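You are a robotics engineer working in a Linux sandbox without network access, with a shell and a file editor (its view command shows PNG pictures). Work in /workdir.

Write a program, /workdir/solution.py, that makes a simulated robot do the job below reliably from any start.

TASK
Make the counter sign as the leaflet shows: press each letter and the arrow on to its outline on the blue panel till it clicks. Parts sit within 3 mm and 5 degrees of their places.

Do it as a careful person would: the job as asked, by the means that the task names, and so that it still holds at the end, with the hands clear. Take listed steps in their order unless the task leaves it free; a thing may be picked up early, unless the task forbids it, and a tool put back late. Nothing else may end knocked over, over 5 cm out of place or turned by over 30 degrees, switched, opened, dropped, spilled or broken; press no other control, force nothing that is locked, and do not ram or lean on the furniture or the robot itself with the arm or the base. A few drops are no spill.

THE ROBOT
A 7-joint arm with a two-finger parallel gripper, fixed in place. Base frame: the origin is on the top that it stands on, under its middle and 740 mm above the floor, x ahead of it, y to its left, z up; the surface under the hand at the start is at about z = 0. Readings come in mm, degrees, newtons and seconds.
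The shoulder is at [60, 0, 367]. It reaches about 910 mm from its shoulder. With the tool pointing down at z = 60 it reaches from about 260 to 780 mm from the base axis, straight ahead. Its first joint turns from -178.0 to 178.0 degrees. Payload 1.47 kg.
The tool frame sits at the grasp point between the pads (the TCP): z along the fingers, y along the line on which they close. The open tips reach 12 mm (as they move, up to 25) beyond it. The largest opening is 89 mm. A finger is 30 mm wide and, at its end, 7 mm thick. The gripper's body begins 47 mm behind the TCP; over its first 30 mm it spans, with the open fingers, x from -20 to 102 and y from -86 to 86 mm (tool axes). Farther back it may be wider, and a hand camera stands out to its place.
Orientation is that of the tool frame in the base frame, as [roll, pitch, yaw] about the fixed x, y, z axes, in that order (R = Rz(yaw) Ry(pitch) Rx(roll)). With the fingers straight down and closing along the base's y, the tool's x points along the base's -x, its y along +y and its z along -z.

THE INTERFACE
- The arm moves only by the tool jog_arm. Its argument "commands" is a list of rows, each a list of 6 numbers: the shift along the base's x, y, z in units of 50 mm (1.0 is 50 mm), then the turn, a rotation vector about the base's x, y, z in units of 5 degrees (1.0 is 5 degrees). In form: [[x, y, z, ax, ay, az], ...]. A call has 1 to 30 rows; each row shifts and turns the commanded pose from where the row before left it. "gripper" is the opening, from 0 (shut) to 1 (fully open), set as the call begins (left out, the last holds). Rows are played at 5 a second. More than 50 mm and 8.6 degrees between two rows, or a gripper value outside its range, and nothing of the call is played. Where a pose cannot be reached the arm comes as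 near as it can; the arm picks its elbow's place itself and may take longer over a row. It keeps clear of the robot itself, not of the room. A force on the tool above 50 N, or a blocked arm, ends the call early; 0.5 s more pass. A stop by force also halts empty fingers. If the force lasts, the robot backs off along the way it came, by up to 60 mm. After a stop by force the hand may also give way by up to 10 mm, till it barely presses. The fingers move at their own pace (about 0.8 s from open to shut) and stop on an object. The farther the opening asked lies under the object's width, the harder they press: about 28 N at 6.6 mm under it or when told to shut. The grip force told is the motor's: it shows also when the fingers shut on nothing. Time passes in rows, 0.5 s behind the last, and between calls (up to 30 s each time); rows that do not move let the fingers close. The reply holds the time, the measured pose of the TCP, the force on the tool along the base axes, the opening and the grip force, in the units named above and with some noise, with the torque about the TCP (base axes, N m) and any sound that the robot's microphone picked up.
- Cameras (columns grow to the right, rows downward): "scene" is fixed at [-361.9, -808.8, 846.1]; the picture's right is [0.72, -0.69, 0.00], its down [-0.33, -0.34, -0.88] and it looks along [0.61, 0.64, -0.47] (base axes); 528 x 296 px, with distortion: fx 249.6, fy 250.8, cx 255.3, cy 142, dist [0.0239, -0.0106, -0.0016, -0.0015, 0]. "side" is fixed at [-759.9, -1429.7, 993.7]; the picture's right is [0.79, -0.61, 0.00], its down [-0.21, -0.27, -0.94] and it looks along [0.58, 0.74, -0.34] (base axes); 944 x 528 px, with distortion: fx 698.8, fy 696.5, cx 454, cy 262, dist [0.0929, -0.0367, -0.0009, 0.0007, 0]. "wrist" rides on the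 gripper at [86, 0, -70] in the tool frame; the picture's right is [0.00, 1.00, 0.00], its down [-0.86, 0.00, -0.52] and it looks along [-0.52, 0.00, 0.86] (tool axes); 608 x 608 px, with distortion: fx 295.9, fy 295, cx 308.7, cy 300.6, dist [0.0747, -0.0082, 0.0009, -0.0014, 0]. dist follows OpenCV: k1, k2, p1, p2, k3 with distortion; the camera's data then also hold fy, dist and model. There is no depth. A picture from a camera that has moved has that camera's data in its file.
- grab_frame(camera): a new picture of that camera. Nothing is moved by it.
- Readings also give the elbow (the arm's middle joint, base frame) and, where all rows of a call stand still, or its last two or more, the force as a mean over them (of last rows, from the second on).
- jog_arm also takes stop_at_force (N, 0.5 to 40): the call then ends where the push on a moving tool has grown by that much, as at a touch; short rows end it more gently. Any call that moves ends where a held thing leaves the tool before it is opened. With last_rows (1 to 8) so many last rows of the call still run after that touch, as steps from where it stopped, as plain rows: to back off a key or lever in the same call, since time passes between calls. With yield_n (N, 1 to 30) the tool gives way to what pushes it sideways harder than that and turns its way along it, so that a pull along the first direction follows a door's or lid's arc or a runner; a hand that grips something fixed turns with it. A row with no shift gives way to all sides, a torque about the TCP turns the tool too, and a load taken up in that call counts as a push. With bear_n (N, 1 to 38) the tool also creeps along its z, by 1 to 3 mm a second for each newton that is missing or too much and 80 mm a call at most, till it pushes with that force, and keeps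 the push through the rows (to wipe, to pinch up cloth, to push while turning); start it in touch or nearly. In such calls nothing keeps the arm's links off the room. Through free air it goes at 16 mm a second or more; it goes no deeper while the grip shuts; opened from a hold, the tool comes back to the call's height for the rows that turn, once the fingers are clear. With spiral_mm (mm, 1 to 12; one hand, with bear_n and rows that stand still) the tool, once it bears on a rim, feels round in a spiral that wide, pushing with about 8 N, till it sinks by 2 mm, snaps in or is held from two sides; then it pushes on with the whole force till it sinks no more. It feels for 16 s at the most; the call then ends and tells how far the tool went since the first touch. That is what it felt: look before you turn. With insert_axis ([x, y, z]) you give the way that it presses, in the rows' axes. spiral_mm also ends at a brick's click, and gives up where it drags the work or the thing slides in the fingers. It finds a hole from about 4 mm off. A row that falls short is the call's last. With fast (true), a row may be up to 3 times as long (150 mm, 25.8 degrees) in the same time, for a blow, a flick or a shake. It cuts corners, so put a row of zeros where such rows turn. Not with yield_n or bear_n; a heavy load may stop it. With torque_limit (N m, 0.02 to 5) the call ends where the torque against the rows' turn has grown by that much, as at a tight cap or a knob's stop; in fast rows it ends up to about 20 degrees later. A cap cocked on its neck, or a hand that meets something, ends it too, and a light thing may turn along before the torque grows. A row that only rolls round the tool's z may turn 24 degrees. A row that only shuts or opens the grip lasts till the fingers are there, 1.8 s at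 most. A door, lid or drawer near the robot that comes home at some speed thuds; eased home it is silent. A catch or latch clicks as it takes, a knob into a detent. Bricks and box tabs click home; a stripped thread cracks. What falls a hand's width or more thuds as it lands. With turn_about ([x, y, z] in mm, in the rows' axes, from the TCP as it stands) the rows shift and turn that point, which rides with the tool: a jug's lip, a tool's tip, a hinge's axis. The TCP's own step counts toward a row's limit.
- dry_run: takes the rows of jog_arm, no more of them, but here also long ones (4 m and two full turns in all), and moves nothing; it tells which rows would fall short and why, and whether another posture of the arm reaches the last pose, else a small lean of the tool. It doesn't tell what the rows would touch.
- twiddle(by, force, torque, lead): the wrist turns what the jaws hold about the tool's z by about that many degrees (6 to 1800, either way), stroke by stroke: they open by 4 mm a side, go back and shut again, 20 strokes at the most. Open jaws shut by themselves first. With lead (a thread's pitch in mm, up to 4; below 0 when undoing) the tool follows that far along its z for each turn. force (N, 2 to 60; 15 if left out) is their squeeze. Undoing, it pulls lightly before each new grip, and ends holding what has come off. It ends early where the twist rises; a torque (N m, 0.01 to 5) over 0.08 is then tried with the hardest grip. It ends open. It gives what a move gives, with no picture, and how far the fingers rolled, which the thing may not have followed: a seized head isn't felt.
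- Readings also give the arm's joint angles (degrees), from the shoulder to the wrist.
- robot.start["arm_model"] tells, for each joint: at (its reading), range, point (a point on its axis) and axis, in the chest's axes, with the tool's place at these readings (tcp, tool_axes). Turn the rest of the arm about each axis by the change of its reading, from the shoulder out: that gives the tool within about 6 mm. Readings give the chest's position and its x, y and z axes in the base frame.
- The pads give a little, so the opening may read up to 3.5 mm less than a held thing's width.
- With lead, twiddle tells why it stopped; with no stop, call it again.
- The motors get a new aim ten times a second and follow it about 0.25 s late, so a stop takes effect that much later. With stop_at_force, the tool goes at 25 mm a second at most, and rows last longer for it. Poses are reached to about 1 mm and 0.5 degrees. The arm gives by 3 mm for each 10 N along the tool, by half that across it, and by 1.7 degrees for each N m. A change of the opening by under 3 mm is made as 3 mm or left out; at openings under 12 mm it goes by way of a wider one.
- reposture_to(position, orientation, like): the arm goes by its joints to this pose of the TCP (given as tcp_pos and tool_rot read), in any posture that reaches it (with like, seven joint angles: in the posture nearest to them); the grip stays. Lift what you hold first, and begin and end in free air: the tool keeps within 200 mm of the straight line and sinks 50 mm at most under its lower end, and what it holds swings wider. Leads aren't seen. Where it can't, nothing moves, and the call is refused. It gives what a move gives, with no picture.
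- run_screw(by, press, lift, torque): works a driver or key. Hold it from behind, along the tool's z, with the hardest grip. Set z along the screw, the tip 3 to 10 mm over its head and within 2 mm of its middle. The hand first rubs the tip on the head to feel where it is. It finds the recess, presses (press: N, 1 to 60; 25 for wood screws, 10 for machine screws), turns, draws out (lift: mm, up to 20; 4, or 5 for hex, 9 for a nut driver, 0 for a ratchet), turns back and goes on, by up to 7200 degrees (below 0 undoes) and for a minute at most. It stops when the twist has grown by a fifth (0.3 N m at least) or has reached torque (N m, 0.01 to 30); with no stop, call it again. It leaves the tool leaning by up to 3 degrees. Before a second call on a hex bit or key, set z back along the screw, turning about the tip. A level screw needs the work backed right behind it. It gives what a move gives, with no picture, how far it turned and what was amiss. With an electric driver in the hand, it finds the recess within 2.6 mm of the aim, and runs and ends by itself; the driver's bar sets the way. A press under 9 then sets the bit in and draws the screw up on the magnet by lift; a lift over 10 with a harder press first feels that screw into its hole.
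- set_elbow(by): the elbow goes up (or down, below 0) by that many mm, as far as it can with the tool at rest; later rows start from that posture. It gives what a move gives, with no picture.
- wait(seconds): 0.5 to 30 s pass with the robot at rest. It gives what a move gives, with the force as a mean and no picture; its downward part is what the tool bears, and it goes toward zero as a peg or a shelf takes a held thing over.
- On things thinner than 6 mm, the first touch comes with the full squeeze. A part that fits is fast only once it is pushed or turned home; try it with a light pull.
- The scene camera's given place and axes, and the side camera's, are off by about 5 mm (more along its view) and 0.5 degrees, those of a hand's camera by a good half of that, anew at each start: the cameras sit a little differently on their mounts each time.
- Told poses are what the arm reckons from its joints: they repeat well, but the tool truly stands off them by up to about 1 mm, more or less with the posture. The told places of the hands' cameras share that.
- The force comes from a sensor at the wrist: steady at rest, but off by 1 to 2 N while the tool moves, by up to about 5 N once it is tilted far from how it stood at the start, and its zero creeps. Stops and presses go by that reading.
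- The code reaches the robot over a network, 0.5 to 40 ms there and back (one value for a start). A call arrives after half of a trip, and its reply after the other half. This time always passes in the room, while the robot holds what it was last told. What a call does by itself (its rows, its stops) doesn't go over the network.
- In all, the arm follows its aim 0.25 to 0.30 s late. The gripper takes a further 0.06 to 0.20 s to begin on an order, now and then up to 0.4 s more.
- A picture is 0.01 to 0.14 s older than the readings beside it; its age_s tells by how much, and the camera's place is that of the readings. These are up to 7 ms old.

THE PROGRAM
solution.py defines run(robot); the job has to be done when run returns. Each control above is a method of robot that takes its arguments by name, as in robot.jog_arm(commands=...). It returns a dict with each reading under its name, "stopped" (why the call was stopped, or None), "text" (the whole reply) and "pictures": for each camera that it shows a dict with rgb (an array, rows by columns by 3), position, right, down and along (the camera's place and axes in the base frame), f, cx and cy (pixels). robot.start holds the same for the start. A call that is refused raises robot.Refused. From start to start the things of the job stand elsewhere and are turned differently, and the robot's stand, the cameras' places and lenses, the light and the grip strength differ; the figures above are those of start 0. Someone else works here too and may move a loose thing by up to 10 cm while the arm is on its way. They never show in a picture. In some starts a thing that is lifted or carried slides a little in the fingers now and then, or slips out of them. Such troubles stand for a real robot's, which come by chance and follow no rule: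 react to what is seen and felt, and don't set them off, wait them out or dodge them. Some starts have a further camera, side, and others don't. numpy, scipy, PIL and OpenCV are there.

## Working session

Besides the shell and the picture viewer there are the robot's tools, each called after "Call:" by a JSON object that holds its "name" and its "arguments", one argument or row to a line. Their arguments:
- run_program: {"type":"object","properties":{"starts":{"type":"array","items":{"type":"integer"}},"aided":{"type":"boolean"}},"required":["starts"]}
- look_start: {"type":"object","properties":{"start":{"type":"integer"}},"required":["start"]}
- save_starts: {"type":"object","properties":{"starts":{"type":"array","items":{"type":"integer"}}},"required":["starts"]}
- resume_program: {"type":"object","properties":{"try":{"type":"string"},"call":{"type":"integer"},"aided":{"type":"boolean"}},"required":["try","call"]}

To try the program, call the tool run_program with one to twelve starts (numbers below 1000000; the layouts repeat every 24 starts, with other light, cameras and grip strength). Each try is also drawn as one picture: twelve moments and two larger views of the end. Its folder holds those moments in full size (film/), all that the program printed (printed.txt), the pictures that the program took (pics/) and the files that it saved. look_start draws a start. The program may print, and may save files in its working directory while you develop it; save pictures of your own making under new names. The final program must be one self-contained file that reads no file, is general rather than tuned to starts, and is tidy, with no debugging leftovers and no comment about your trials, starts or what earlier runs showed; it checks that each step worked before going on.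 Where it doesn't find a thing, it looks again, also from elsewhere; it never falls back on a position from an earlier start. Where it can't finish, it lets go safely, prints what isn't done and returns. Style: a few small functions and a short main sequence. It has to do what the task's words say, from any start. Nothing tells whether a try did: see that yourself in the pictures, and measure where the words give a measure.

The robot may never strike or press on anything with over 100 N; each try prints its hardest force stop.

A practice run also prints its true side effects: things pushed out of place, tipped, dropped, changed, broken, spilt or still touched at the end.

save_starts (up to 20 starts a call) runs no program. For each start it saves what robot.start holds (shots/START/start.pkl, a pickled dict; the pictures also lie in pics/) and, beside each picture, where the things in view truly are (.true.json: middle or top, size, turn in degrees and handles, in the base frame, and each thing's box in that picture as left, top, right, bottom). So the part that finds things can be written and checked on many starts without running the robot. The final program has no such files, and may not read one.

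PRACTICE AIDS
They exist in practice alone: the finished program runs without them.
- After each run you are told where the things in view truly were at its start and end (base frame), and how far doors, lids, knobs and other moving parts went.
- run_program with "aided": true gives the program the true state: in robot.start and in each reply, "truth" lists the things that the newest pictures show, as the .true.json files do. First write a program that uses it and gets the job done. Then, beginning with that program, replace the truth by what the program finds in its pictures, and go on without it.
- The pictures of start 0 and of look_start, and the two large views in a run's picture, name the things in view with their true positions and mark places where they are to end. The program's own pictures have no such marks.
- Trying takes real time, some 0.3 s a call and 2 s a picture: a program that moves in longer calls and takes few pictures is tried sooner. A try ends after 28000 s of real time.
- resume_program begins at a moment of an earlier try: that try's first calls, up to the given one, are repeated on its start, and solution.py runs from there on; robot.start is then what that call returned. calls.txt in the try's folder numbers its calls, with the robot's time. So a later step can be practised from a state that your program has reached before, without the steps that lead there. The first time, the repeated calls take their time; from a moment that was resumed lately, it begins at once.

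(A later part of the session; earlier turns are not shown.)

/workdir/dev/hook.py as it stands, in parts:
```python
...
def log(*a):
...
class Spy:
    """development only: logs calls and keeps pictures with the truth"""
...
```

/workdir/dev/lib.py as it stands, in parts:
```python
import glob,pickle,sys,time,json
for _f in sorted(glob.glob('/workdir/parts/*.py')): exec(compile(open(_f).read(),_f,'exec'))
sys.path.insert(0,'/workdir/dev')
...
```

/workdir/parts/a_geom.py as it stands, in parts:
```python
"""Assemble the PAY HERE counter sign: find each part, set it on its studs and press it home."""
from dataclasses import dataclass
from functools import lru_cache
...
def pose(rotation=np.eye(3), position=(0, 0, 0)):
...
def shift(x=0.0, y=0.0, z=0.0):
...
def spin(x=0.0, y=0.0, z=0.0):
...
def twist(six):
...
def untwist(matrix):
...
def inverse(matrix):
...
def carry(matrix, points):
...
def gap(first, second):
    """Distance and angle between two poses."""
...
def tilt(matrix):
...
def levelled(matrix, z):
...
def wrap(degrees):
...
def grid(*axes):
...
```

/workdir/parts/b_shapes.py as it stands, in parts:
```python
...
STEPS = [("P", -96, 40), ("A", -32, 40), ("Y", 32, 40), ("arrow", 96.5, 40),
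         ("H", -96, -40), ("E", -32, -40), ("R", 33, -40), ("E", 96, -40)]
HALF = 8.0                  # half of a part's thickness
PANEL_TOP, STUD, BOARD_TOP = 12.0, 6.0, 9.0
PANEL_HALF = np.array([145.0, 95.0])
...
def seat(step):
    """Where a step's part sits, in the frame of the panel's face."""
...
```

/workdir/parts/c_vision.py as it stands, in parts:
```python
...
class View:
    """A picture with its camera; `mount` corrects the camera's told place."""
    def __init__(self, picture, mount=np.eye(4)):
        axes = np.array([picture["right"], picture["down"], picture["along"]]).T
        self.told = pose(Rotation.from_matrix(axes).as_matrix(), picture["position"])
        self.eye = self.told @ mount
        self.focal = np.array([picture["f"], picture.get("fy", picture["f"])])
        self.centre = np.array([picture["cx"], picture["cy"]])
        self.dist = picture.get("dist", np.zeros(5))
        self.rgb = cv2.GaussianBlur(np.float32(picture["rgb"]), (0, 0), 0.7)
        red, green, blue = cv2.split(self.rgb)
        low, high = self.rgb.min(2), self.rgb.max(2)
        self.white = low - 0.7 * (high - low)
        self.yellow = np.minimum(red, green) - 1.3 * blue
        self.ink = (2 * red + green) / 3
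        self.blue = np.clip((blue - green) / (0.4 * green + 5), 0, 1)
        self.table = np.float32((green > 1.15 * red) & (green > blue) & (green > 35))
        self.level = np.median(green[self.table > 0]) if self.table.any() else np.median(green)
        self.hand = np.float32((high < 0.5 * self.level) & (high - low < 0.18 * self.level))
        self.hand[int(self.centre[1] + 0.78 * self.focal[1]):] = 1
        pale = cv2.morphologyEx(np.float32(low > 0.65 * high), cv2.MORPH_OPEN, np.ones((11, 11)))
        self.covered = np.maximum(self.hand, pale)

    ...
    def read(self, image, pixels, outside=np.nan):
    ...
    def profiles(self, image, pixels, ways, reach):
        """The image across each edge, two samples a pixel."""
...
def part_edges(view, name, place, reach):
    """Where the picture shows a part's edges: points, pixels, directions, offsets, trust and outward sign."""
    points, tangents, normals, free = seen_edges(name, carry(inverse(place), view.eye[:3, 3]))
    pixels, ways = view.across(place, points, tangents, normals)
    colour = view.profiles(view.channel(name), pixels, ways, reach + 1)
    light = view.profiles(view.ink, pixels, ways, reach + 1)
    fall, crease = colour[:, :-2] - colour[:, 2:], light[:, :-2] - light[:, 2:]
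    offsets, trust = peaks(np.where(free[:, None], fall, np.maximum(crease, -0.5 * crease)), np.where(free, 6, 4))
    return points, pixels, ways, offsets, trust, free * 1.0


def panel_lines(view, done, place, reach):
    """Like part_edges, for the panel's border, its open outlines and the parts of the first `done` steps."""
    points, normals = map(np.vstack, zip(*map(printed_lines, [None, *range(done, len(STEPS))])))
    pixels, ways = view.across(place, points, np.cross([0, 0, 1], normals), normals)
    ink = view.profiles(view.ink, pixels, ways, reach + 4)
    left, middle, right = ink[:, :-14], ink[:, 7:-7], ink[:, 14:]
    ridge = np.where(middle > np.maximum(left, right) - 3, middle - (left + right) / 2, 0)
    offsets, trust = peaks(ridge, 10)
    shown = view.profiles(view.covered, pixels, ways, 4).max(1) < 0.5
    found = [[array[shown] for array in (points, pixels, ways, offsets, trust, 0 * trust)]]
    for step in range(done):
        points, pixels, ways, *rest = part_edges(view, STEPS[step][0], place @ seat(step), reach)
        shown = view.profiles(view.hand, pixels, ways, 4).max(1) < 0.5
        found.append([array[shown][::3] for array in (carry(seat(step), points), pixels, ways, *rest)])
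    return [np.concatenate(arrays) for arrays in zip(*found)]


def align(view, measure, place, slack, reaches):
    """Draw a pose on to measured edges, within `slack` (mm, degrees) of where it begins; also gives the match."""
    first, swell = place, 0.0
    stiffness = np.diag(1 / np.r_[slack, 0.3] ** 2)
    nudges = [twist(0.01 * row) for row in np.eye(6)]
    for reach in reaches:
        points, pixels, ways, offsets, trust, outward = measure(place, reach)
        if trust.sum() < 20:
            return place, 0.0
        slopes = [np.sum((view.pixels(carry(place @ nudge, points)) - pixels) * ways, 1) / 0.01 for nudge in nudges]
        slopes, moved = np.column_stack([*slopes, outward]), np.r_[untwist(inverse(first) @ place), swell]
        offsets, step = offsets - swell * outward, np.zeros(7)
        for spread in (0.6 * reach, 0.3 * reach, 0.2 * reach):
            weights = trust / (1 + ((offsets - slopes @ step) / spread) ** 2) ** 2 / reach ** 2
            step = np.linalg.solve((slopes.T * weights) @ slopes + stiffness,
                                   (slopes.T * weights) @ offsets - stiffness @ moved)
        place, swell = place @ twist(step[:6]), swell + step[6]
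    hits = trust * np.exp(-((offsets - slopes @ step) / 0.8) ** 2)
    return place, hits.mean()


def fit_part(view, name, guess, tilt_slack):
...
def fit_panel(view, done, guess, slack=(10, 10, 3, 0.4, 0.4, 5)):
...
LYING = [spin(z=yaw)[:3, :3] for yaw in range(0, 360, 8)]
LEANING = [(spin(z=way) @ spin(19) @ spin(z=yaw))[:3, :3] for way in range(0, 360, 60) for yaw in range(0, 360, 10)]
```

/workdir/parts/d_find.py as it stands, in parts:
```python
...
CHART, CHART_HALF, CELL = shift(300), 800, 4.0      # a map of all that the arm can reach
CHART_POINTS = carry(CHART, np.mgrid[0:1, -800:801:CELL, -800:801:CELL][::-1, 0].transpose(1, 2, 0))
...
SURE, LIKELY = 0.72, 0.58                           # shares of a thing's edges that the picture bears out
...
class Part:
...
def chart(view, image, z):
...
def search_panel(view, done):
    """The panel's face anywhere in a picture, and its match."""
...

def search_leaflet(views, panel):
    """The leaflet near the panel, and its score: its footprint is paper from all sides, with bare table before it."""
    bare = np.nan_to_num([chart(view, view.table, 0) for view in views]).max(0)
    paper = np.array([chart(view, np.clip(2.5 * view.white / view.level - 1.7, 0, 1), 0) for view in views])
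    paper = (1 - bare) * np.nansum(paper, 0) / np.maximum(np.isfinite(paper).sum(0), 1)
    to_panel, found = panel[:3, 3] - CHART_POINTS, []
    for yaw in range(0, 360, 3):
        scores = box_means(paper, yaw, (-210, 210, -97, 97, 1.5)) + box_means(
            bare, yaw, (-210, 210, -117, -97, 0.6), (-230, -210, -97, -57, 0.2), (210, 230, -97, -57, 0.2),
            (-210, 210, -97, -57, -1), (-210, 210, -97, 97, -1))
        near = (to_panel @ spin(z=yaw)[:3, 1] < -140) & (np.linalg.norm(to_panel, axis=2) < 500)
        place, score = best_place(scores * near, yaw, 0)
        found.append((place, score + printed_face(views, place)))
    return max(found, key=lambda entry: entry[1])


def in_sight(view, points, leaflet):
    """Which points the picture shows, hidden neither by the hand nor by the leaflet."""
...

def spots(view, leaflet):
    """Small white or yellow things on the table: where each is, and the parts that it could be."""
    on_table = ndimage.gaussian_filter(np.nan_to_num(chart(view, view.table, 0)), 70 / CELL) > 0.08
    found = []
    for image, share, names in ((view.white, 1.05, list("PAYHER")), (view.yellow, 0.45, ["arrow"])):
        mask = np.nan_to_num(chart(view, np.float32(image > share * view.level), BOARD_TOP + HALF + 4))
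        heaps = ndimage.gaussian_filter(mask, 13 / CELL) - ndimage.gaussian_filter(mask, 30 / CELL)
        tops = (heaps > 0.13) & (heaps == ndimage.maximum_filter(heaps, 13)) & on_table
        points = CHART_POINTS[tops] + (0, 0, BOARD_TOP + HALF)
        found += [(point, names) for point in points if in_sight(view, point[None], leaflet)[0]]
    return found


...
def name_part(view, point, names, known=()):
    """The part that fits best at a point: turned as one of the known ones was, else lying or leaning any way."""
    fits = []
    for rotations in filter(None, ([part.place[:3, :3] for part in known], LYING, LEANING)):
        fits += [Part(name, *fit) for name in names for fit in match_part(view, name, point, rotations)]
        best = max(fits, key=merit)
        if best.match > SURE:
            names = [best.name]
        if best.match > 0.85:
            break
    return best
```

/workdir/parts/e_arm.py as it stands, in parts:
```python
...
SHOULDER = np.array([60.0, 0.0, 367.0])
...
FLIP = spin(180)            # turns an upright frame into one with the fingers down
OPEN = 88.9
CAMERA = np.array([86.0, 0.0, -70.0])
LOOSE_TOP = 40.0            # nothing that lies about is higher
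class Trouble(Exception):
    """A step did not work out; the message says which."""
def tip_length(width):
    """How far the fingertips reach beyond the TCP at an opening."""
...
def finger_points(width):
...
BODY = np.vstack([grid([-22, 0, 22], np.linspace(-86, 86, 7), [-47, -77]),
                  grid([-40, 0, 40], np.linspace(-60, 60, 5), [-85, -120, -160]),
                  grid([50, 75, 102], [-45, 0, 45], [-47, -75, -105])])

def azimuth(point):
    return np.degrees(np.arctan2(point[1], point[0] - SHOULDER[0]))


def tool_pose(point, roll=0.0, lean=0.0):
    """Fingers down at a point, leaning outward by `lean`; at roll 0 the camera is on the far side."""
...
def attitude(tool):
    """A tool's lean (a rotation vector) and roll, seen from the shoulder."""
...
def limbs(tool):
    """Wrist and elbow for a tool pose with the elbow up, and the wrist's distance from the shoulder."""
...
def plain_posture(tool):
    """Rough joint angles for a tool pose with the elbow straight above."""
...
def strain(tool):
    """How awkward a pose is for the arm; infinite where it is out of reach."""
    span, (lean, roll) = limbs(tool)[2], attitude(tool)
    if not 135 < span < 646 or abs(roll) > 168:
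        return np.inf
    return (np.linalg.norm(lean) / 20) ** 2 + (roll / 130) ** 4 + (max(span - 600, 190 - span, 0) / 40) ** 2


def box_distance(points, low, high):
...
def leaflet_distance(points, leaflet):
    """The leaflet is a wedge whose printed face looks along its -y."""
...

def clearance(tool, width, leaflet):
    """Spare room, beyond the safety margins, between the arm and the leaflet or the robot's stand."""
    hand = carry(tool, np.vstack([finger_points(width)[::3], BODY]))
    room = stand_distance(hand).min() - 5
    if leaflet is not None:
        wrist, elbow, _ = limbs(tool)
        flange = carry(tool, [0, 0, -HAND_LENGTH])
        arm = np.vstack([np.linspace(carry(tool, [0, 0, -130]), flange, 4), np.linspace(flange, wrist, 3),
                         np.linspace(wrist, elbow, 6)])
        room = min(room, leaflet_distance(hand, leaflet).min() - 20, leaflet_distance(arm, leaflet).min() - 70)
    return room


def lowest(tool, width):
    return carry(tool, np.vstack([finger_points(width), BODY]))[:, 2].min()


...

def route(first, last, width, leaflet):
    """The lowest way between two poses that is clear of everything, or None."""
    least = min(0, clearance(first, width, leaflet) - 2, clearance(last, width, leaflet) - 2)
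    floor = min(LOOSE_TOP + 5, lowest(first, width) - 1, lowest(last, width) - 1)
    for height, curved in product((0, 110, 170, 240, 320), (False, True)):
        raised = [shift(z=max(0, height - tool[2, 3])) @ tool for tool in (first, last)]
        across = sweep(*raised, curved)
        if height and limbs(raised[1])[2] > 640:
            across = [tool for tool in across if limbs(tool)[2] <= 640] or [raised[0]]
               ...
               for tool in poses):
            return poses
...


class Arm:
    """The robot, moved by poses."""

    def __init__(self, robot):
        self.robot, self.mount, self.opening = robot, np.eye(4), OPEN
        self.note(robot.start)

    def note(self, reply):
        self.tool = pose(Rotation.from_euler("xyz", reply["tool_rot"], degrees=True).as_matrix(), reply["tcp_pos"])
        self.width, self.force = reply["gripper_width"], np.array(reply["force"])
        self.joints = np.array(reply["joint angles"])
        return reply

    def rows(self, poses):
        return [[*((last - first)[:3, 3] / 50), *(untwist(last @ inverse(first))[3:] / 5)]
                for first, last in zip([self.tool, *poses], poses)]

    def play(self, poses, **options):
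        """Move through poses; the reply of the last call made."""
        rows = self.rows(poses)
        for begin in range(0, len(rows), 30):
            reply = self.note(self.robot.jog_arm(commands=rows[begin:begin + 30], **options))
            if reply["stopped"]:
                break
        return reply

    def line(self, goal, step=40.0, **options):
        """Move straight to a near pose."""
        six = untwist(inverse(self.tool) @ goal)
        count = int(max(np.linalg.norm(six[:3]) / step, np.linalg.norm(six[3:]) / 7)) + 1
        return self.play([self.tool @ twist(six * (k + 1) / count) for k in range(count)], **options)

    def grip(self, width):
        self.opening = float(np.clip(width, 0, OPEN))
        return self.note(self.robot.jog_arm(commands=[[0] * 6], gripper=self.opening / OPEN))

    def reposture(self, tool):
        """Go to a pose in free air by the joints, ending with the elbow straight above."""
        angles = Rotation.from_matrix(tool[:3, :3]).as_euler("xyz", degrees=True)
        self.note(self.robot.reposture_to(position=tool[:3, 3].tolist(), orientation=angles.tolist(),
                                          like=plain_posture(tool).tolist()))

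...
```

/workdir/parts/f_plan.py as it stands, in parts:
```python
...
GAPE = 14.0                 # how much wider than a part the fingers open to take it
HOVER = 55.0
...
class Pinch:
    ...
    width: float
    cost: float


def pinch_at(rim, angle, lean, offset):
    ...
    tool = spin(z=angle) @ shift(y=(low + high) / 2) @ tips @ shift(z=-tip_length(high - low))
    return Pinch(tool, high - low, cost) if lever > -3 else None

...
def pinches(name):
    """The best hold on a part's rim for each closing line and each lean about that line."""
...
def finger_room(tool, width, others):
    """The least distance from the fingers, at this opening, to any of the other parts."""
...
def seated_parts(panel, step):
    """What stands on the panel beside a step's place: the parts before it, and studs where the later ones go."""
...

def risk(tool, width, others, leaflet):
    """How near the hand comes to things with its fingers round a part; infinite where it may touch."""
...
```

```bash
cd /workdir && python3 - <<'EOF'
p='parts/c_vision.py'; s=open(p).read()
s=s.replace("self.level = np.median(green[self.table > 0]) if self.table.any() else np.median(green)","self.level = np.median(green[self.table > 0] if self.table.mean() > 0.03 else green[:len(green) // 2])")
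s=s.replace('''    return points, pixels, ways, offsets, trust, free * 1.0
''','''    shown = view.read(view.hand, (pixels - 3 * ways)[None])[0] < 0.5
    return [array[shown] for array in (points, pixels, ways, offsets, trust, free * 1.0)]
''')
s=s.replace('''        points, pixels, ways, *rest = part_edges(view, STEPS[step][0], place @ seat(step), reach)
        shown = view.profiles(view.hand, pixels, ways, 4).max(1) < 0.5
        found.append([array[shown][::3] for array in (carry(seat(step), points), pixels, ways, *rest)])
''','''        points, *rest = part_edges(view, STEPS[step][0], place @ seat(step), reach)
        found.append([array[::3] for array in (carry(seat(step), points), *rest)])
''')
s=s.replace('''    return place, hits.mean()
''','''    return place, hits.sum() / max(len(hits), 130)
''')
open(p,'w').write(s)

p='parts/b_shapes.py'; s=open(p).read()
s=s.replace('''HALF = 8.0 ''','''# The point of each part's face that lies midway between its two studs.
PRESS_POINTS = {"P": (-15, 0), "A": (0, -15), "Y": (0, -9), "arrow": (-3, 0), "H": (0, 0), "E": (-1, 10), "R": (-2, 0)}
HALF = 8.0 ''')
open(p,'w').write(s)

p='parts/d_find.py'; s=open(p).read()
s=s.replace('''def search_leaflet(views, panel):
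    """The leaflet near the panel, and its score: its footprint is paper from all sides, with bare table before it."""
    bare = np.nan_to_num([chart(view, view.table, 0) for view in views]).max(0)
''','''def bare_table(views):
    return np.nan_to_num([chart(view, view.table, 0) for view in views]).max(0)


def search_leaflet(views, panel):
    """The leaflet near the panel, and its score: its footprint is paper from all sides, with bare table before it."""
    bare = bare_table(views)
''')
s+='''

def solve_mount(sights):
    """The camera's offset on its mount that makes these (view, panel) pairs agree; the panel; the worst miss."""
    first = levelled(sights[0][1], PANEL_TOP)

    def panel(unknown):
        return first @ shift(*unknown[6:8]) @ spin(z=unknown[8])

    def misses(unknown):
        seen = [view.told @ twist(unknown[:6]) @ inverse(view.eye) @ place for view, place in sights]
        return np.hstack([unknown[:6] / (4, 4, 4, 0.3, 0.3, 0.3),
                          *(untwist(inverse(panel(unknown)) @ place) / (0.4, 0.4, 0.4, 0.1, 0.1, 0.1) for place in seen)])

    result = least_squares(misses, np.zeros(9))
    return twist(result.x[:6]), panel(result.x), np.abs(result.fun).max()
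'''
open(p,'w').write(s)

p='parts/e_arm.py'; s=open(p).read()
s=s.replace('''def azimuth(point):''','''def hand_points(width):
    return np.vstack([finger_points(width)[::2], BODY])


def azimuth(point):''')
s=s.replace('''def clearance(tool, width, leaflet):''','''def clearance(tool, hand, leaflet):''')
s=s.replace("    hand = carry(tool, np.vstack([finger_points(width)[::3], BODY]))\n","    hand = carry(tool, hand)\n")
s=s.replace('''def lowest(tool, width):
    return carry(tool, np.vstack([finger_points(width), BODY]))[:, 2].min()
''','''def lowest(tool, hand):
    return carry(tool, hand)[:, 2].min()
''')
a=s.index('def route('); b=s.index('class Arm')
s=s[:a]+s[a:b].replace('width','hand')+'''class Arm:
    """The robot, moved by poses."""

    def __init__(self, robot):
        self.robot, self.mount, self.clicks = robot, np.eye(4), 0
        self.hold = None        # the tool's pose in the frame of the part that it holds
        self.note(robot.start)

    def note(self, reply):
        self.tool = pose(Rotation.from_euler("xyz", reply["tool_rot"], degrees=True).as_matrix(), reply["tcp_pos"])
        self.width, self.force = reply["gripper_width"], np.array(reply["force"])
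        self.elbow = np.array(reply["elbow"])
        self.clicks += len(re.findall(r"heard:.*(?:snap|click)", reply["text"]))
        if self.hold is not None and (self.width < 8 or "left the tool" in (reply["stopped"] or "")):
            self.hold = None
            raise Trouble("the part slipped out of the fingers")
        return reply

    def shape(self):
        """Points on the hand and on what it holds, in the tool's frame."""
        load = [] if self.hold is None else carry(inverse(self.hold), grid([-24, 24], [-26, 26], [-HALF, HALF]))
        return np.vstack([hand_points(self.width), *load])

    def rows(self, poses):
        return [[*((last - first)[:3, 3] / 50), *(untwist(last @ inverse(first))[3:] / 5)]
                for first, last in zip([self.tool, *poses], poses)]

    def play(self, poses, **options):
        """Move through poses; True if the move was stopped."""
        return bool(self.note(self.robot.jog_arm(commands=self.rows(poses), **options))["stopped"])

    def line(self, goal, step=20.0, **options):
        """Move straight to a near pose; True if the move was stopped."""
        six = untwist(inverse(self.tool) @ goal)
        count = min(int(max(np.linalg.norm(six[:3]) / step, np.linalg.norm(six[3:]) / 6)) + 1, 30)
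        return self.play([self.tool @ twist(six * (k + 1) / count) for k in range(count)], **options)

    def reaches(self, goal):
        return "fall short" not in self.robot.dry_run(commands=self.rows([goal]))["text"]

    def travel(self, goal, leaflet):
        """Go to a pose clear of everything, keeping the elbow above the arm."""
        poses = route(self.tool, goal, self.shape(), leaflet)
        if poses is None:
            raise Trouble("there is no clear way")
        for piece in np.array_split(poses, len(poses) // 9 + 1):
            if self.play(list(piece)):
                raise Trouble("the arm was stopped on its way")
            if np.linalg.norm(self.elbow - limbs(self.tool)[1]) > 70:
                self.note(self.robot.set_elbow(by=250))
            if np.any(np.greater(gap(self.tool, piece[-1]), (4, 2))):
                self.line(piece[-1])
            if np.any(np.greater(gap(self.tool, piece[-1]), (20, 8))):
                raise Trouble("a pose is out of reach")

    def reposture(self, tool):
        """Go to a pose in free air by the joints, ending with the elbow straight above."""
        angles = Rotation.from_matrix(tool[:3, :3]).as_euler("xyz", degrees=True)
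        self.note(self.robot.reposture_to(position=tool[:3, 3].tolist(), orientation=angles.tolist(),
                                          like=plain_posture(tool).tolist()))

    def grip(self, width):
        self.hold = None
        self.note(self.robot.jog_arm(commands=[[0] * 6], gripper=float(np.clip(width / OPEN, 0, 1))))

    def look(self):
        return View(self.robot.grab_frame(camera="wrist")["pictures"]["wrist"], self.mount)


'''
open(p,'w').write(s)
p='parts/a_geom.py'; s=open(p).read()
s=s.replace("from dataclasses import dataclass","import re\nfrom dataclasses import dataclass")
open(p,'w').write(s)

p='parts/f_plan.py'; s=open(p).read()
a=s.index('def risk(')
s=s[:a]+'''def effort(tool, width, others, leaflet):
    """The cost of coming down to a pose with the fingers among other parts; infinite where it can't be done."""
    above, hand = shift(z=HOVER) @ tool, hand_points(width)
    cost = max(strain(tool), strain(above))
    if cost == np.inf or lowest(tool, BODY) < LOOSE_TOP or lowest(tool, hand) < 2:
        return np.inf
    room, spare = finger_room(tool, width, others), min(clearance(at, hand, leaflet) for at in (tool, above))
    if room < 1 or spare < -12:
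        return np.inf
    return cost + (max(5 - room, 0) / 2) ** 2 + (max(10 - spare, 0) / 10) ** 2


def raised(pinch, place):
    """A pinch moved up the part's side as far as keeps the fingertips off the table."""
    short = 3 - min(lowest(place @ pinch.tool, finger_points(pinch.width + gape)) for gape in (0, GAPE))
    lift = np.clip(short, 0, 4.5)
    return Pinch(shift(z=lift) @ pinch.tool, pinch.width, pinch.cost + 0.3 * lift, pinch.turn)


def viewpoints(point, distance, rolls, leaflet):
    """Tool poses from which the camera sees a point above the fingertips, each with its cost."""
    spot = CAMERA + distance * carry(spin(y=-20), [0, 0, 1])
    for roll, lean in product(rolls, (-15, 0, 12, 25, 38)):
        tool = tool_pose(point, roll, lean) @ shift(*-spot)
        sight = np.linspace(point, carry(tool, CAMERA), 15)
        if strain(tool) < np.inf and leaflet_distance(sight, leaflet).min() > 25 and lowest(tool, hand_points(0)) > 60:
            spare = clearance(tool, hand_points(OPEN), leaflet)
            if spare > 0:
                yield tool, strain(tool) + max(30 - spare, 0) / 30


def turning(first, last):
    """The cost of rolling the hand from one pose to another."""
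    return abs(attitude(first)[1] - attitude(last)[1]) / 300


def cheapest(options, missing):
    """The option of least cost out of (option, cost) pairs."""
    option, cost = min(options, key=lambda pair: pair[1], default=(None, np.inf))
    if cost == np.inf:
        raise Trouble(missing)
    return option


'''
s=s.replace("    cost: float\n","    cost: float\n    turn: float             # of the closing line against the part\n").replace("return Pinch(tool, high - low, cost) if","return Pinch(tool, high - low, cost, angle) if")
open(p,'w').write(s)
EOF
cat > parts/g_job.py <<'EOF'
# ---------------------------------------------------------------- the bench and what lies on it

SURVEYS = [(24, (72, 24, -24, -72)), (10, (-96, -48, 0, 48, 96))]       # lean, and azimuths
ALL_ROLLS = range(-150, 151, 25)
RIM = np.array([(0, 0, 0), (30, 0, 0), (-30, 0, 0), (0, 30, 0), (0, -30, 0)])


class Bench:
    """What is known of the things on the table, kept up to date by looking."""

    def __init__(self, arm):
        self.arm, self.panel, self.leaflet, self.bare = arm, None, None, None
        self.loose, self.done = [], 0
        self.last_pick = SHOULDER

    def survey(self):
        """Look round from high above for the panel and the leaflet; calibrate the camera; note the loose parts."""
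        arm, views, fits = self.arm, [], []
        arm.line(shift(z=380 - arm.tool[2, 3]) @ arm.tool, 40)
        for lean, azimuths in SURVEYS:
            for way in sorted(azimuths, reverse=azimuth(arm.tool[:3, 3]) > 0):
                arm.reposture(tool_pose(carry(shift(SHOULDER[0]) @ spin(z=way), [460, 0, 380]), 0, lean))
                views.append(arm.look())
                fits.append(search_panel(views[-1], self.done))
            self.panel, match = max(fits, key=lambda fit: fit[1])
            self.leaflet, score = search_leaflet(views, self.panel)
            if match > LIKELY and score > 2.1:
                break
        else:
            raise Trouble("the panel or the leaflet is not to be seen")
        self.calibrate()
        for view in views:
            view.eye = view.told @ arm.mount
            self.scan(view, 650)
        self.bare, self.leaflet = bare_table(views), search_leaflet(views, self.panel)[0]

    def calibrate(self):
        """Find how the camera sits on its mount from views of the panel at three rolls."""
        sights = []
        for rolls in 3 * [range(-130, -69, 15), range(-30, 31, 15), range(70, 131, 15)]:
            view = self.see_panel(rolls)
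            sights = [*sights[-2:], (view, fit_panel(view, self.done, self.panel, (10, 10, 10, 2, 2, 5))[0])]
            if len(sights) == 3:
                mount, panel, miss = solve_mount(sights)
                log('mount', untwist(mount), miss)
                if miss < 4:
                    self.arm.mount, self.panel = mount, panel
                    return
        raise Trouble("the views of the panel do not agree")

    def view(self, point, distance=240, rolls=ALL_ROLLS):
        """A picture of a point from the handiest side, or None if there is no such side."""
        for far in (distance, distance + 80, distance + 160):
            options = [(tool, cost + turning(self.arm.tool, tool))
                       for tool, cost in viewpoints(point, far, rolls, self.leaflet)]
            if options:
                if self.arm.hold is None and self.arm.width < OPEN - 5:
                    self.arm.grip(OPEN)
                self.arm.travel(cheapest(options, "no view"), self.leaflet)
                return self.arm.look()
        return None

    def track_panel(self, view):
        """Update the panel's place from a picture; False if the picture does not show it there."""
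        place, match = fit_panel(view, self.done, self.panel)
        log('panel', untwist(place), match)
        if match > LIKELY:
            self.panel = levelled(place, place[2, 3])
        return match > LIKELY

    def see_panel(self, rolls=ALL_ROLLS):
        """A picture of the whole panel, wherever it has been moved."""
        for distance, sides in ((260, rolls), (360, rolls), (360, range(-150, -20, 25)), (360, range(25, 151, 25))):
            view = self.view(self.panel[:3, 3], distance, sides)
            if view is not None:
                self.panel = max((self.panel, LIKELY), search_panel(view, self.done), key=lambda fit: fit[1])[0]
                if self.track_panel(view):
                    return view
        raise Trouble("the panel is not to be seen")

    def scan(self, view, reach=330):
        """Renew the loose parts within reach of the camera that a picture shows."""
        def distance(point):
            return np.linalg.norm(point - view.eye[:3, 3])

        def plain(point):
            return distance(point) < reach and in_sight(view, point + RIM, self.leaflet).all()

        def taken(point):
            parts = [part.place for part in self.loose] + [self.panel @ seat(step) for step in range(self.done)]
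            return any(np.linalg.norm((place[:3, 3] - point)[:2]) < 33 for place in parts)

        shown = [part for part in self.loose if plain(part.place[:3, 3])]
        self.loose = [part for part in self.loose if part not in shown]
        looks = [(part.place[:3, 3], kin(part.name), [part]) for part in shown]
        for point, names, known in looks + [(*spot, []) for spot in spots(view, self.leaflet)]:
            if distance(point) < reach and not taken(point):
                part = name_part(view, point, names, known)
                part.near = distance(point) < 330 and plain(part.place[:3, 3]) and part.match > LIKELY
                log('  scan', part.name, untwist(part.place), round(tilt(part.place)), round(part.match, 2), part.near, len(known))
                if part.match > 0.45 and not taken(part.place[:3, 3]):
                    self.loose.append(part)

    def candidates(self, name):
        """The loose parts of this shape, those near the last one picked first."""
        return sorted((part for part in self.loose if part.name == name),
                      key=lambda part: np.linalg.norm(part.place[:3, 3] - self.last_pick) + 1000 * (part.match < LIKELY))

    def places_to_look(self, name):
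        yield from (part.place[:3, 3] for part in self.candidates(name))
        yield self.arm.tool[:3, 3]
        yield from (part.place[:3, 3] for part in list(self.loose) if not part.near)
        yield self.panel[:3, 3]
        for radius, way in product((250, 420), range(0, 360, 45)):
            yield carry(self.panel @ spin(z=way), [radius, 0, 0])

    def find(self, name):
        """A loose part of this shape, seen from close by."""
        for rolls in (ALL_ROLLS, [-110, -90, -70, 70, 90, 110]):
            for x, y, _ in self.places_to_look(name):
                found = self.candidates(name)
                if found and found[0].near:
                    return found[0]
                view = self.view(np.array([x, y, BOARD_TOP + HALF]), rolls=rolls)
                if view is not None:
                    self.scan(view)
                    found = [part for part in self.candidates(name) if part.near]
                    if found:
                        return found[0]
        raise Trouble("it is not to be found")

    def around(self, part=None):
        """What the fingers have to keep clear of, but for one part."""
        return [other for other in self.loose if other is not part] + seated_parts(self.panel, self.done)

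    def free_places(self):
        """Level poses on the bare table where a part can be laid down and comfortably picked up again."""
        points = CHART_POINTS[::8, ::8][ndimage.distance_transform_edt(self.bare > 0.5)[::8, ::8] * CELL > 65]
        radii = np.linalg.norm((points - SHOULDER)[:, :2], axis=1)
        beside = box_distance(carry(inverse(self.panel), points), (*-PANEL_HALF, -50), (*PANEL_HALF, 50))
        points = points[(radii > 300) & (radii < 640) & (beside > 65) & (leaflet_distance(points, self.leaflet) > 130)]
        points = [point for point in points if all(np.linalg.norm(part.place[:3, 3] - point) > 90 for part in self.loose)]
        points.sort(key=lambda point: np.linalg.norm(point - self.arm.tool[:3, 3]))
        return [shift(*point[:2], HALF) @ spin(z=yaw) for point in points[:40] for yaw in range(0, 360, 30)]


# ---------------------------------------------------------------- the work

SET_GAPE = 7.0              # how much the fingers open to let go
LOW_HOVER = STUD + 4
PRESS_LIMIT = 45.0


def seat_effort(bench, hold, width):
    return effort(bench.panel @ seat(bench.done) @ hold, width + SET_GAPE, bench.around(), bench.leaflet)


def choose_pinch(bench, part, failed):
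    """The best pinch for taking a part; one that can also seat it spares laying it down on the way."""
    def cost(pinch):
        taking = effort(part.place @ pinch.tool, pinch.width + GAPE, bench.around(part), bench.leaflet)
        if taking == np.inf:
            return taking
        hold = shift(*pinch.tool[:3, 3]) @ pose(pinch.tool[:3, :3])
        tried = sum(abs(wrap(pinch.turn - turn)) < 20 for turn in failed)
        seating = effort(bench.panel @ seat(bench.done) @ hold, pinch.width + SET_GAPE,
                         seated_parts(bench.panel, bench.done), bench.leaflet)
        return (taking + pinch.cost + 3 * tried + min(seating + 0.5 * pinch.cost, 6)
                + turning(bench.arm.tool, part.place @ pinch.tool))

    options = [raised(pinch, part.place) for pinch in pinches(part.name)]
    return cheapest(((pinch, cost(pinch)) for pinch in options), "there is no way to take hold of it")


def approach(bench, name, failed):
    """Hover over a part until a picture confirms where it lies; gives the part and the pinch."""
    arm, part = bench.arm, bench.find(name)
    for _ in range(6):
        pinch = choose_pinch(bench, part, failed)
        log('pinch', pinch.turn, tilt(pinch.tool @ FLIP), pinch.width, pinch.cost, attitude(part.place @ pinch.tool))
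        failed.append(pinch.turn)
        arm.travel(shift(z=HOVER) @ part.place @ pinch.tool, bench.leaflet)
        arm.grip(max(pinch.width + GAPE, 62))
        view = arm.look()
        seen = name_part(view, part.place[:3, 3], kin(name), [part])
        moved = gap(seen.place, part.place)
        log('hover', seen.name, untwist(seen.place), round(tilt(seen.place)), seen.match, moved)
        failed.pop()
        if seen.name != name or seen.match < LIKELY or moved[0] > 10:
            part.near, part.match = False, 0.5
            part = bench.find(name)
            continue
        part.place = seen.place
        pinch = raised(pinch, part.place)
        if moved[1] < 8 and effort(part.place @ pinch.tool, pinch.width + GAPE, bench.around(part), bench.leaflet) < 30:
            return part, pinch
    raise Trouble("it does not stay where it is seen")


def pick(bench, name, failed):
    arm = bench.arm
    part, pinch = approach(bench, name, failed)
    failed.append(pinch.turn)
    grasp = part.place @ pinch.tool
    if not arm.reaches(grasp):
        raise Trouble("it is out of reach")
    part.near = False
    arm.line(shift(z=30) @ grasp, gripper=(pinch.width + GAPE) / OPEN)
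    arm.grip(pinch.width + GAPE)
    arm.line(grasp, 4, stop_at_force=5)
    log('grasp off', untwist(inverse(grasp) @ arm.tool))
    if gap(arm.tool, grasp)[0] > 3:
        raise Trouble("the fingers met something beside it")
    arm.grip(0)
    log('width', arm.width, pinch.width)
    if abs(arm.width - pinch.width) > 7 or arm.width < 8:
        arm.grip(arm.width + GAPE)
        raise Trouble("the fingers did not close on it")
    arm.hold, bench.last_pick = pinch.tool, part.place[:3, 3]
    bench.loose.remove(part)
    arm.line(shift(z=HOVER) @ arm.tool, 14)


def measure_hold(bench, view, name):
    """See how the part sits in the fingers now."""
    expected = Part(name, bench.arm.tool @ inverse(bench.arm.hold), 1)
    place, match = fit_part(view, name, expected.place, 6)
    if match < SURE:
        part = name_part(view, expected.place[:3, 3], [name], [expected])
        place, match = max((place, match + 0.05), (part.place, part.match), key=lambda fit: fit[1])
    log('held', untwist(inverse(expected.place) @ place), match)
    if match < 0.5:
        raise Trouble("it is not seen in the fingers")
    bench.arm.hold = inverse(place) @ bench.arm.tool


def line_up(bench, name):
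    """Bring the held part just over its studs, by pictures that show both."""
    arm, height = bench.arm, 40
    for _ in range(8):
        if seat_effort(bench, arm.hold, arm.width) == np.inf:
            raise Trouble("it cannot be seated as it is held")
        goal = bench.panel @ seat(bench.done) @ arm.hold
        arm.travel(shift(z=height) @ goal, bench.leaflet)
        view = arm.look()
        measure_hold(bench, view, name)
        if not bench.track_panel(view):
            arm.line(shift(z=40 - height) @ arm.tool)
            bench.see_panel()
        distance, angle = gap(goal, bench.panel @ seat(bench.done) @ arm.hold)
        log('lineup', height, distance, angle)
        if height == LOW_HOVER and distance < 2 and angle < 2:
            return
        height = LOW_HOVER if distance < 7 and angle < 7 else 40
    raise Trouble("it could not be lined up with its outline")


def set_on_studs(bench, name):
    arm = bench.arm
    line_up(bench, name)
    goal = bench.panel @ seat(bench.done) @ arm.hold
    arm.line(shift(z=LOW_HOVER - 1) @ goal)
    arm.line(shift(z=-1.5) @ goal, 1.5, stop_at_force=8)
    log('set', untwist(inverse(bench.panel @ seat(bench.done)) @ arm.tool @ inverse(arm.hold)))
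    if (arm.tool - goal)[2, 3] > STUD - 2.3:
        arm.play(3 * [arm.tool], bear_n=9, spiral_mm=3, insert_axis=[0, 0, -1])
        log('spiral', untwist(inverse(bench.panel @ seat(bench.done)) @ arm.tool @ inverse(arm.hold)))
    if (arm.tool - goal)[2, 3] > STUD - 2.3:
        raise Trouble("it did not go on to its studs")
    arm.grip(arm.width + SET_GAPE)
    arm.line(shift(z=HOVER) @ arm.tool)


def offset_from_seat(bench, view, step):
    """How a step's part stands off its seat in a picture (x, y, z and turns), or None if it is not there."""
    place, match = fit_part(view, STEPS[step][0], bench.panel @ seat(step), 3)
    offset = untwist(inverse(bench.panel @ seat(step)) @ place)
    log('offset', step, offset, match)
    return offset if match > 0.45 and np.hypot(*offset[:2]) < 3 and offset[2] < 5 and abs(offset[5]) < 5 else None


def press(bench, name, clicks):
    """Press the part with the shut fingertips, harder and harder, till it clicks."""
    arm = bench.arm
    arm.grip(OPEN)
    view = arm.look()
    if not bench.track_panel(view):
        view = bench.see_panel()
    if offset_from_seat(bench, view, bench.done) is None:
        raise Trouble("it does not sit on its studs")
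    if arm.clicks > clicks:
        return
    point = carry(bench.panel @ seat(bench.done), [*PRESS_POINTS[name], HALF])
    tools = [tool_pose(point, roll, lean) @ shift(z=-tip_length(0)) for roll in range(-160, 161, 10) for lean in (-12, 0, 12)]
    touch = cheapest(((tool, effort(tool, 0, [], bench.leaflet) + tilt(tool @ FLIP) / 4 + turning(arm.tool, tool))
                      for tool in tools), "there is no way to press it")
    arm.grip(0)
    arm.travel(shift(z=25) @ touch, bench.leaflet)
    arm.line(shift(z=-1) @ touch, 3, stop_at_force=5)
    log('touch', untwist(inverse(touch) @ arm.tool))
    for _ in range(12):
        if arm.clicks > clicks or arm.force[2] > PRESS_LIMIT:
            break
        depth = min(2.4, 0.3 * (PRESS_LIMIT + 2 - arm.force[2]))
        arm.play([shift(z=-depth * share) @ arm.tool for share in (0.5, 1)])
    log('pressed', untwist(inverse(touch) @ arm.tool), arm.force, arm.clicks - clicks)
    arm.line(shift(z=HOVER) @ arm.tool)
    if arm.clicks == clicks:
        raise Trouble("it did not click")


def lay_down(bench, name):
    """Lay the held part on a free patch of the table."""
    arm = bench.arm
    place = cheapest(((place, effort(place @ arm.hold, arm.width + SET_GAPE, bench.around(), bench.leaflet)
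                       + gap(arm.tool, place @ arm.hold)[0] / 300 + turning(arm.tool, place @ arm.hold))
                      for place in bench.free_places()), "there is no room to lay it down")
    arm.travel(shift(z=HOVER) @ place @ arm.hold, bench.leaflet)
    arm.line(shift(z=-4) @ place @ arm.hold, 4, stop_at_force=4)
    arm.grip(arm.width + SET_GAPE)
    bench.loose.append(Part(name, place, 1))
    bench.last_pick = place[:3, 3]


def clear_hand(bench, name):
    """After trouble: lift the hand clear, lay down what it holds, and end empty above the table."""
    arm = bench.arm
    for _ in range(3):
        try:
            arm.line(shift(z=max(0, LOOSE_TOP + 15 - lowest(arm.tool, arm.shape()))) @ arm.tool)
            if arm.hold is None:
                return
            lay_down(bench, name)
        except Trouble as trouble:
            print(f"{name}: {trouble}")


def fit_step(bench, name):
    """Get the next part home, trying again after any trouble."""
    failed = []
    for _ in range(7):
        try:
            pick(bench, name, failed)
            clicks = bench.arm.clicks
            set_on_studs(bench, name)
            press(bench, name, clicks)
            return
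        except Trouble as trouble:
            print(f"{name}: {trouble}")
            clear_hand(bench, name)
    raise Trouble(f"{name} could not be fitted")


def run(robot):
    bench = Bench(Arm(robot))
    try:
        bench.survey()
        for name, _, _ in STEPS:
            fit_step(bench, name)
            bench.done += 1
        view = bench.see_panel()
        missing = [STEPS[step][0] for step in range(len(STEPS)) if offset_from_seat(bench, view, step) is None]
        print(f"Not in place: {', '.join(missing)}" if missing else "The sign is made: all eight parts have clicked home.")
    except (Trouble, robot.Refused) as trouble:
        print(f"Stopped: {trouble}. Not done: {', '.join(name for name, _, _ in STEPS[bench.done:]) or 'the last look'}")
EOF
python3 - <<'EOF'
p='/workdir/parts/d_find.py'; s=open(p).read()
s=s.replace('''def spots(view, leaflet):''','''def kin(name):
    """The parts that have this one's colour."""
    return ["arrow"] if name == "arrow" else list("PAYHER")


def spots(view, leaflet):''').replace('''1.05, list("PAYHER")), (view.yellow, 0.45, ["arrow"]))''','''1.05, kin("P")), (view.yellow, 0.45, kin("arrow")))''')
s=s.replace('''    for rotations in filter(None, ([part.place[:3, :3] for part in known], LYING, LEANING)):''','''    as_before = [place[:3, :3] for part in known for place in (part.place, levelled(part.place, 0))]
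    for rotations in filter(None, (as_before, LYING, LEANING)):''')
open(p,'w').write(s)
EOF
cat > dev/tail.py <<'EOF'

_run=run
def print(*a):
    log('PRINT',*a); builtins.print(*a)
def run(robot):
    robot=Spy(robot); t0=time.process_time()
    try: _run(robot)
    except Exception:
        import traceback; log(traceback.format_exc()); raise
    log('real',time.time()-robot.t0,'cpu',time.process_time()-t0)
EOF
cat > dev/build.sh <<'EOF'
cd /workdir; cat parts/*.py dev/hook.py dev/tail.py > solution.py; python3 -m pyflakes solution.py 2>/dev/null; python3 -c "import ast;ast.parse(open('solution.py').read())"
EOF
sh dev/build.sh; sed -i 's/^for _f in/def log(*a): pass\nfor _f in/' dev/lib.py; python3 -c "
import pickle;d=pickle.load(open('/workdir/shots/0/start.pkl','rb'));print(d.keys())"
```

```text
dict_keys(['stopped', 'text', 't', 'tcp_pos', 'tool_rot', 'force', 'moment', 'gripper_width', 'gripper_force', 'joint angles', 'elbow', 'chest position', 'chest axes', 'pictures', 'arm_model'])
```

Call:
{"name": "run_program", "arguments": {
  "starts": [24,25],
  "aided": true
}}

```text
start 24: the program ran to its end; ended at 385 s after 276 calls; force stops 0; side effects: none; picture: runs/010_start24/film.png
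truly, at the start (base frame, mm): blue sign panel middle [286.0, -191.0, 9.0], turned -97.0 degrees; letter p middle [247.0, 83.0, 17.0], turned -153.0 degrees; letter a middle [388.0, 45.0, 15.0], turned -140.0 degrees; letter y middle [373.0, -446.0, 17.0], turned -99.0 degrees; sign arrow middle [288.0, -400.0, 17.0], turned -123.0 degrees; letter h middle [237.0, 169.0, 16.0], turned 71.0 degrees; letter e middle [327.0, 128.0, 17.0], turned -79.0 degrees; letter r middle [321.0, -532.0, 17.0], turned 118.0 degrees; letter e middle [203.0, -391.0, 17.0], turned 67.0 degrees; counter sign leaflet middle [576.0, -247.0, 133.0], turned -93.0 degrees; left letter board middle [287.0, 80.0, 5.0], turned -84.0 degrees
truly, at the end (base frame, mm): blue sign panel middle [287.0, -191.0, 9.0], turned -97.0 degrees; letter p middle [338.0, -100.0, 20.0], turned -97.0 degrees; letter a middle [330.0, -164.0, 20.0], turned -97.0 degrees; letter y middle [323.0, -227.0, 20.0], turned -96.0 degrees; sign arrow middle [315.0, -291.0, 20.0], turned -97.0 degrees; letter h middle [258.0, -91.0, 20.0], turned 83.0 degrees; letter e middle [251.0, -154.0, 20.0], turned -97.0 degrees; letter r middle [243.0, -219.0, 20.0], turned -97.0 degrees; letter e middle [236.0, -281.0, 20.0], turned -97.0 degrees; counter sign leaflet middle [576.0, -247.0, 133.0], turned -93.0 degrees; left letter board middle [287.0, 80.0, 5.0], turned -84.0 degrees; right letter board middle [290.0, -475.0, 5.0], turned -90.0 degrees
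E: the part slipped out of the fingers
The sign is made: all eight parts have clicked home.

start 25: the program ran to its end; ended at 409 s after 299 calls; force stops 0; side effects: none; picture: runs/010_start25/film.png
truly, at the start (base frame, mm): blue sign panel middle [451.0, -67.0, 9.0], turned 137.0 degrees; letter p middle [629.0, -223.0, 17.0], turned -140.0 degrees; letter a middle [556.0, -281.0, 17.0], turned 133.0 degrees; letter y middle [239.0, 11.0, 17.0], turned 69.0 degrees; sign arrow middle [222.0, 235.0, 17.0], turned -141.0 degrees; letter h middle [705.0, -247.0, 17.0], turned 130.0 degrees; letter e middle [670.0, -344.0, 17.0], turned -140.0 degrees; letter r middle [189.0, 70.0, 17.0], turned 131.0 degrees; letter e middle [270.0, 160.0, 17.0], turned 78.0 degrees; counter sign leaflet middle [314.0, -313.0, 133.0], turned 134.0 degrees; left letter board middle [618.0, -275.0, 5.0], turned 140.0 degrees
truly, at the end (base frame, mm): blue sign panel middle [450.0, -67.0, 9.0], turned 137.0 degrees; letter p middle [494.0, -162.0, 20.0], turned 137.0 degrees; letter a middle [447.0, -118.0, 20.0], turned 137.0 degrees; letter y middle [400.0, -75.0, 20.0], turned 137.0 degrees; sign arrow middle [352.0, -31.0, 20.0], turned 138.0 degrees; letter h middle [548.0, -103.0, 20.0], turned -43.0 degrees; letter e middle [501.0, -60.0, 20.0], turned 137.0 degrees; letter r middle [453.0, -16.0, 20.0], turned 137.0 degrees; letter e middle [407.0, 27.0, 20.0], turned 137.0 degrees; counter sign leaflet middle [314.0, -313.0, 133.0], turned 134.0 degrees; left letter board middle [618.0, -275.0, 5.0], turned 140.0 degrees; right letter board middle [227.0, 125.0, 5.0], turned 140.0 degrees
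truly, parts that move: brown spares carton back bottom flap turns from 90 (shut) to 0 (open) degrees: 0 at the start, 0 to 0 on the way, 0 at the end; brown spares carton front bottom flap turns from 90 (shut) to 0 (open) degrees: 0 at the start, 0 to 0 on the way, 0 at the end; brown spares carton left bottom flap turns from 90 (shut) to 0 (open) degrees: 0 at the start, 0 to 0 on the way, 0 at the end
arrow: it is not seen in the fingers
The sign is made: all eight parts have clicked home.
```

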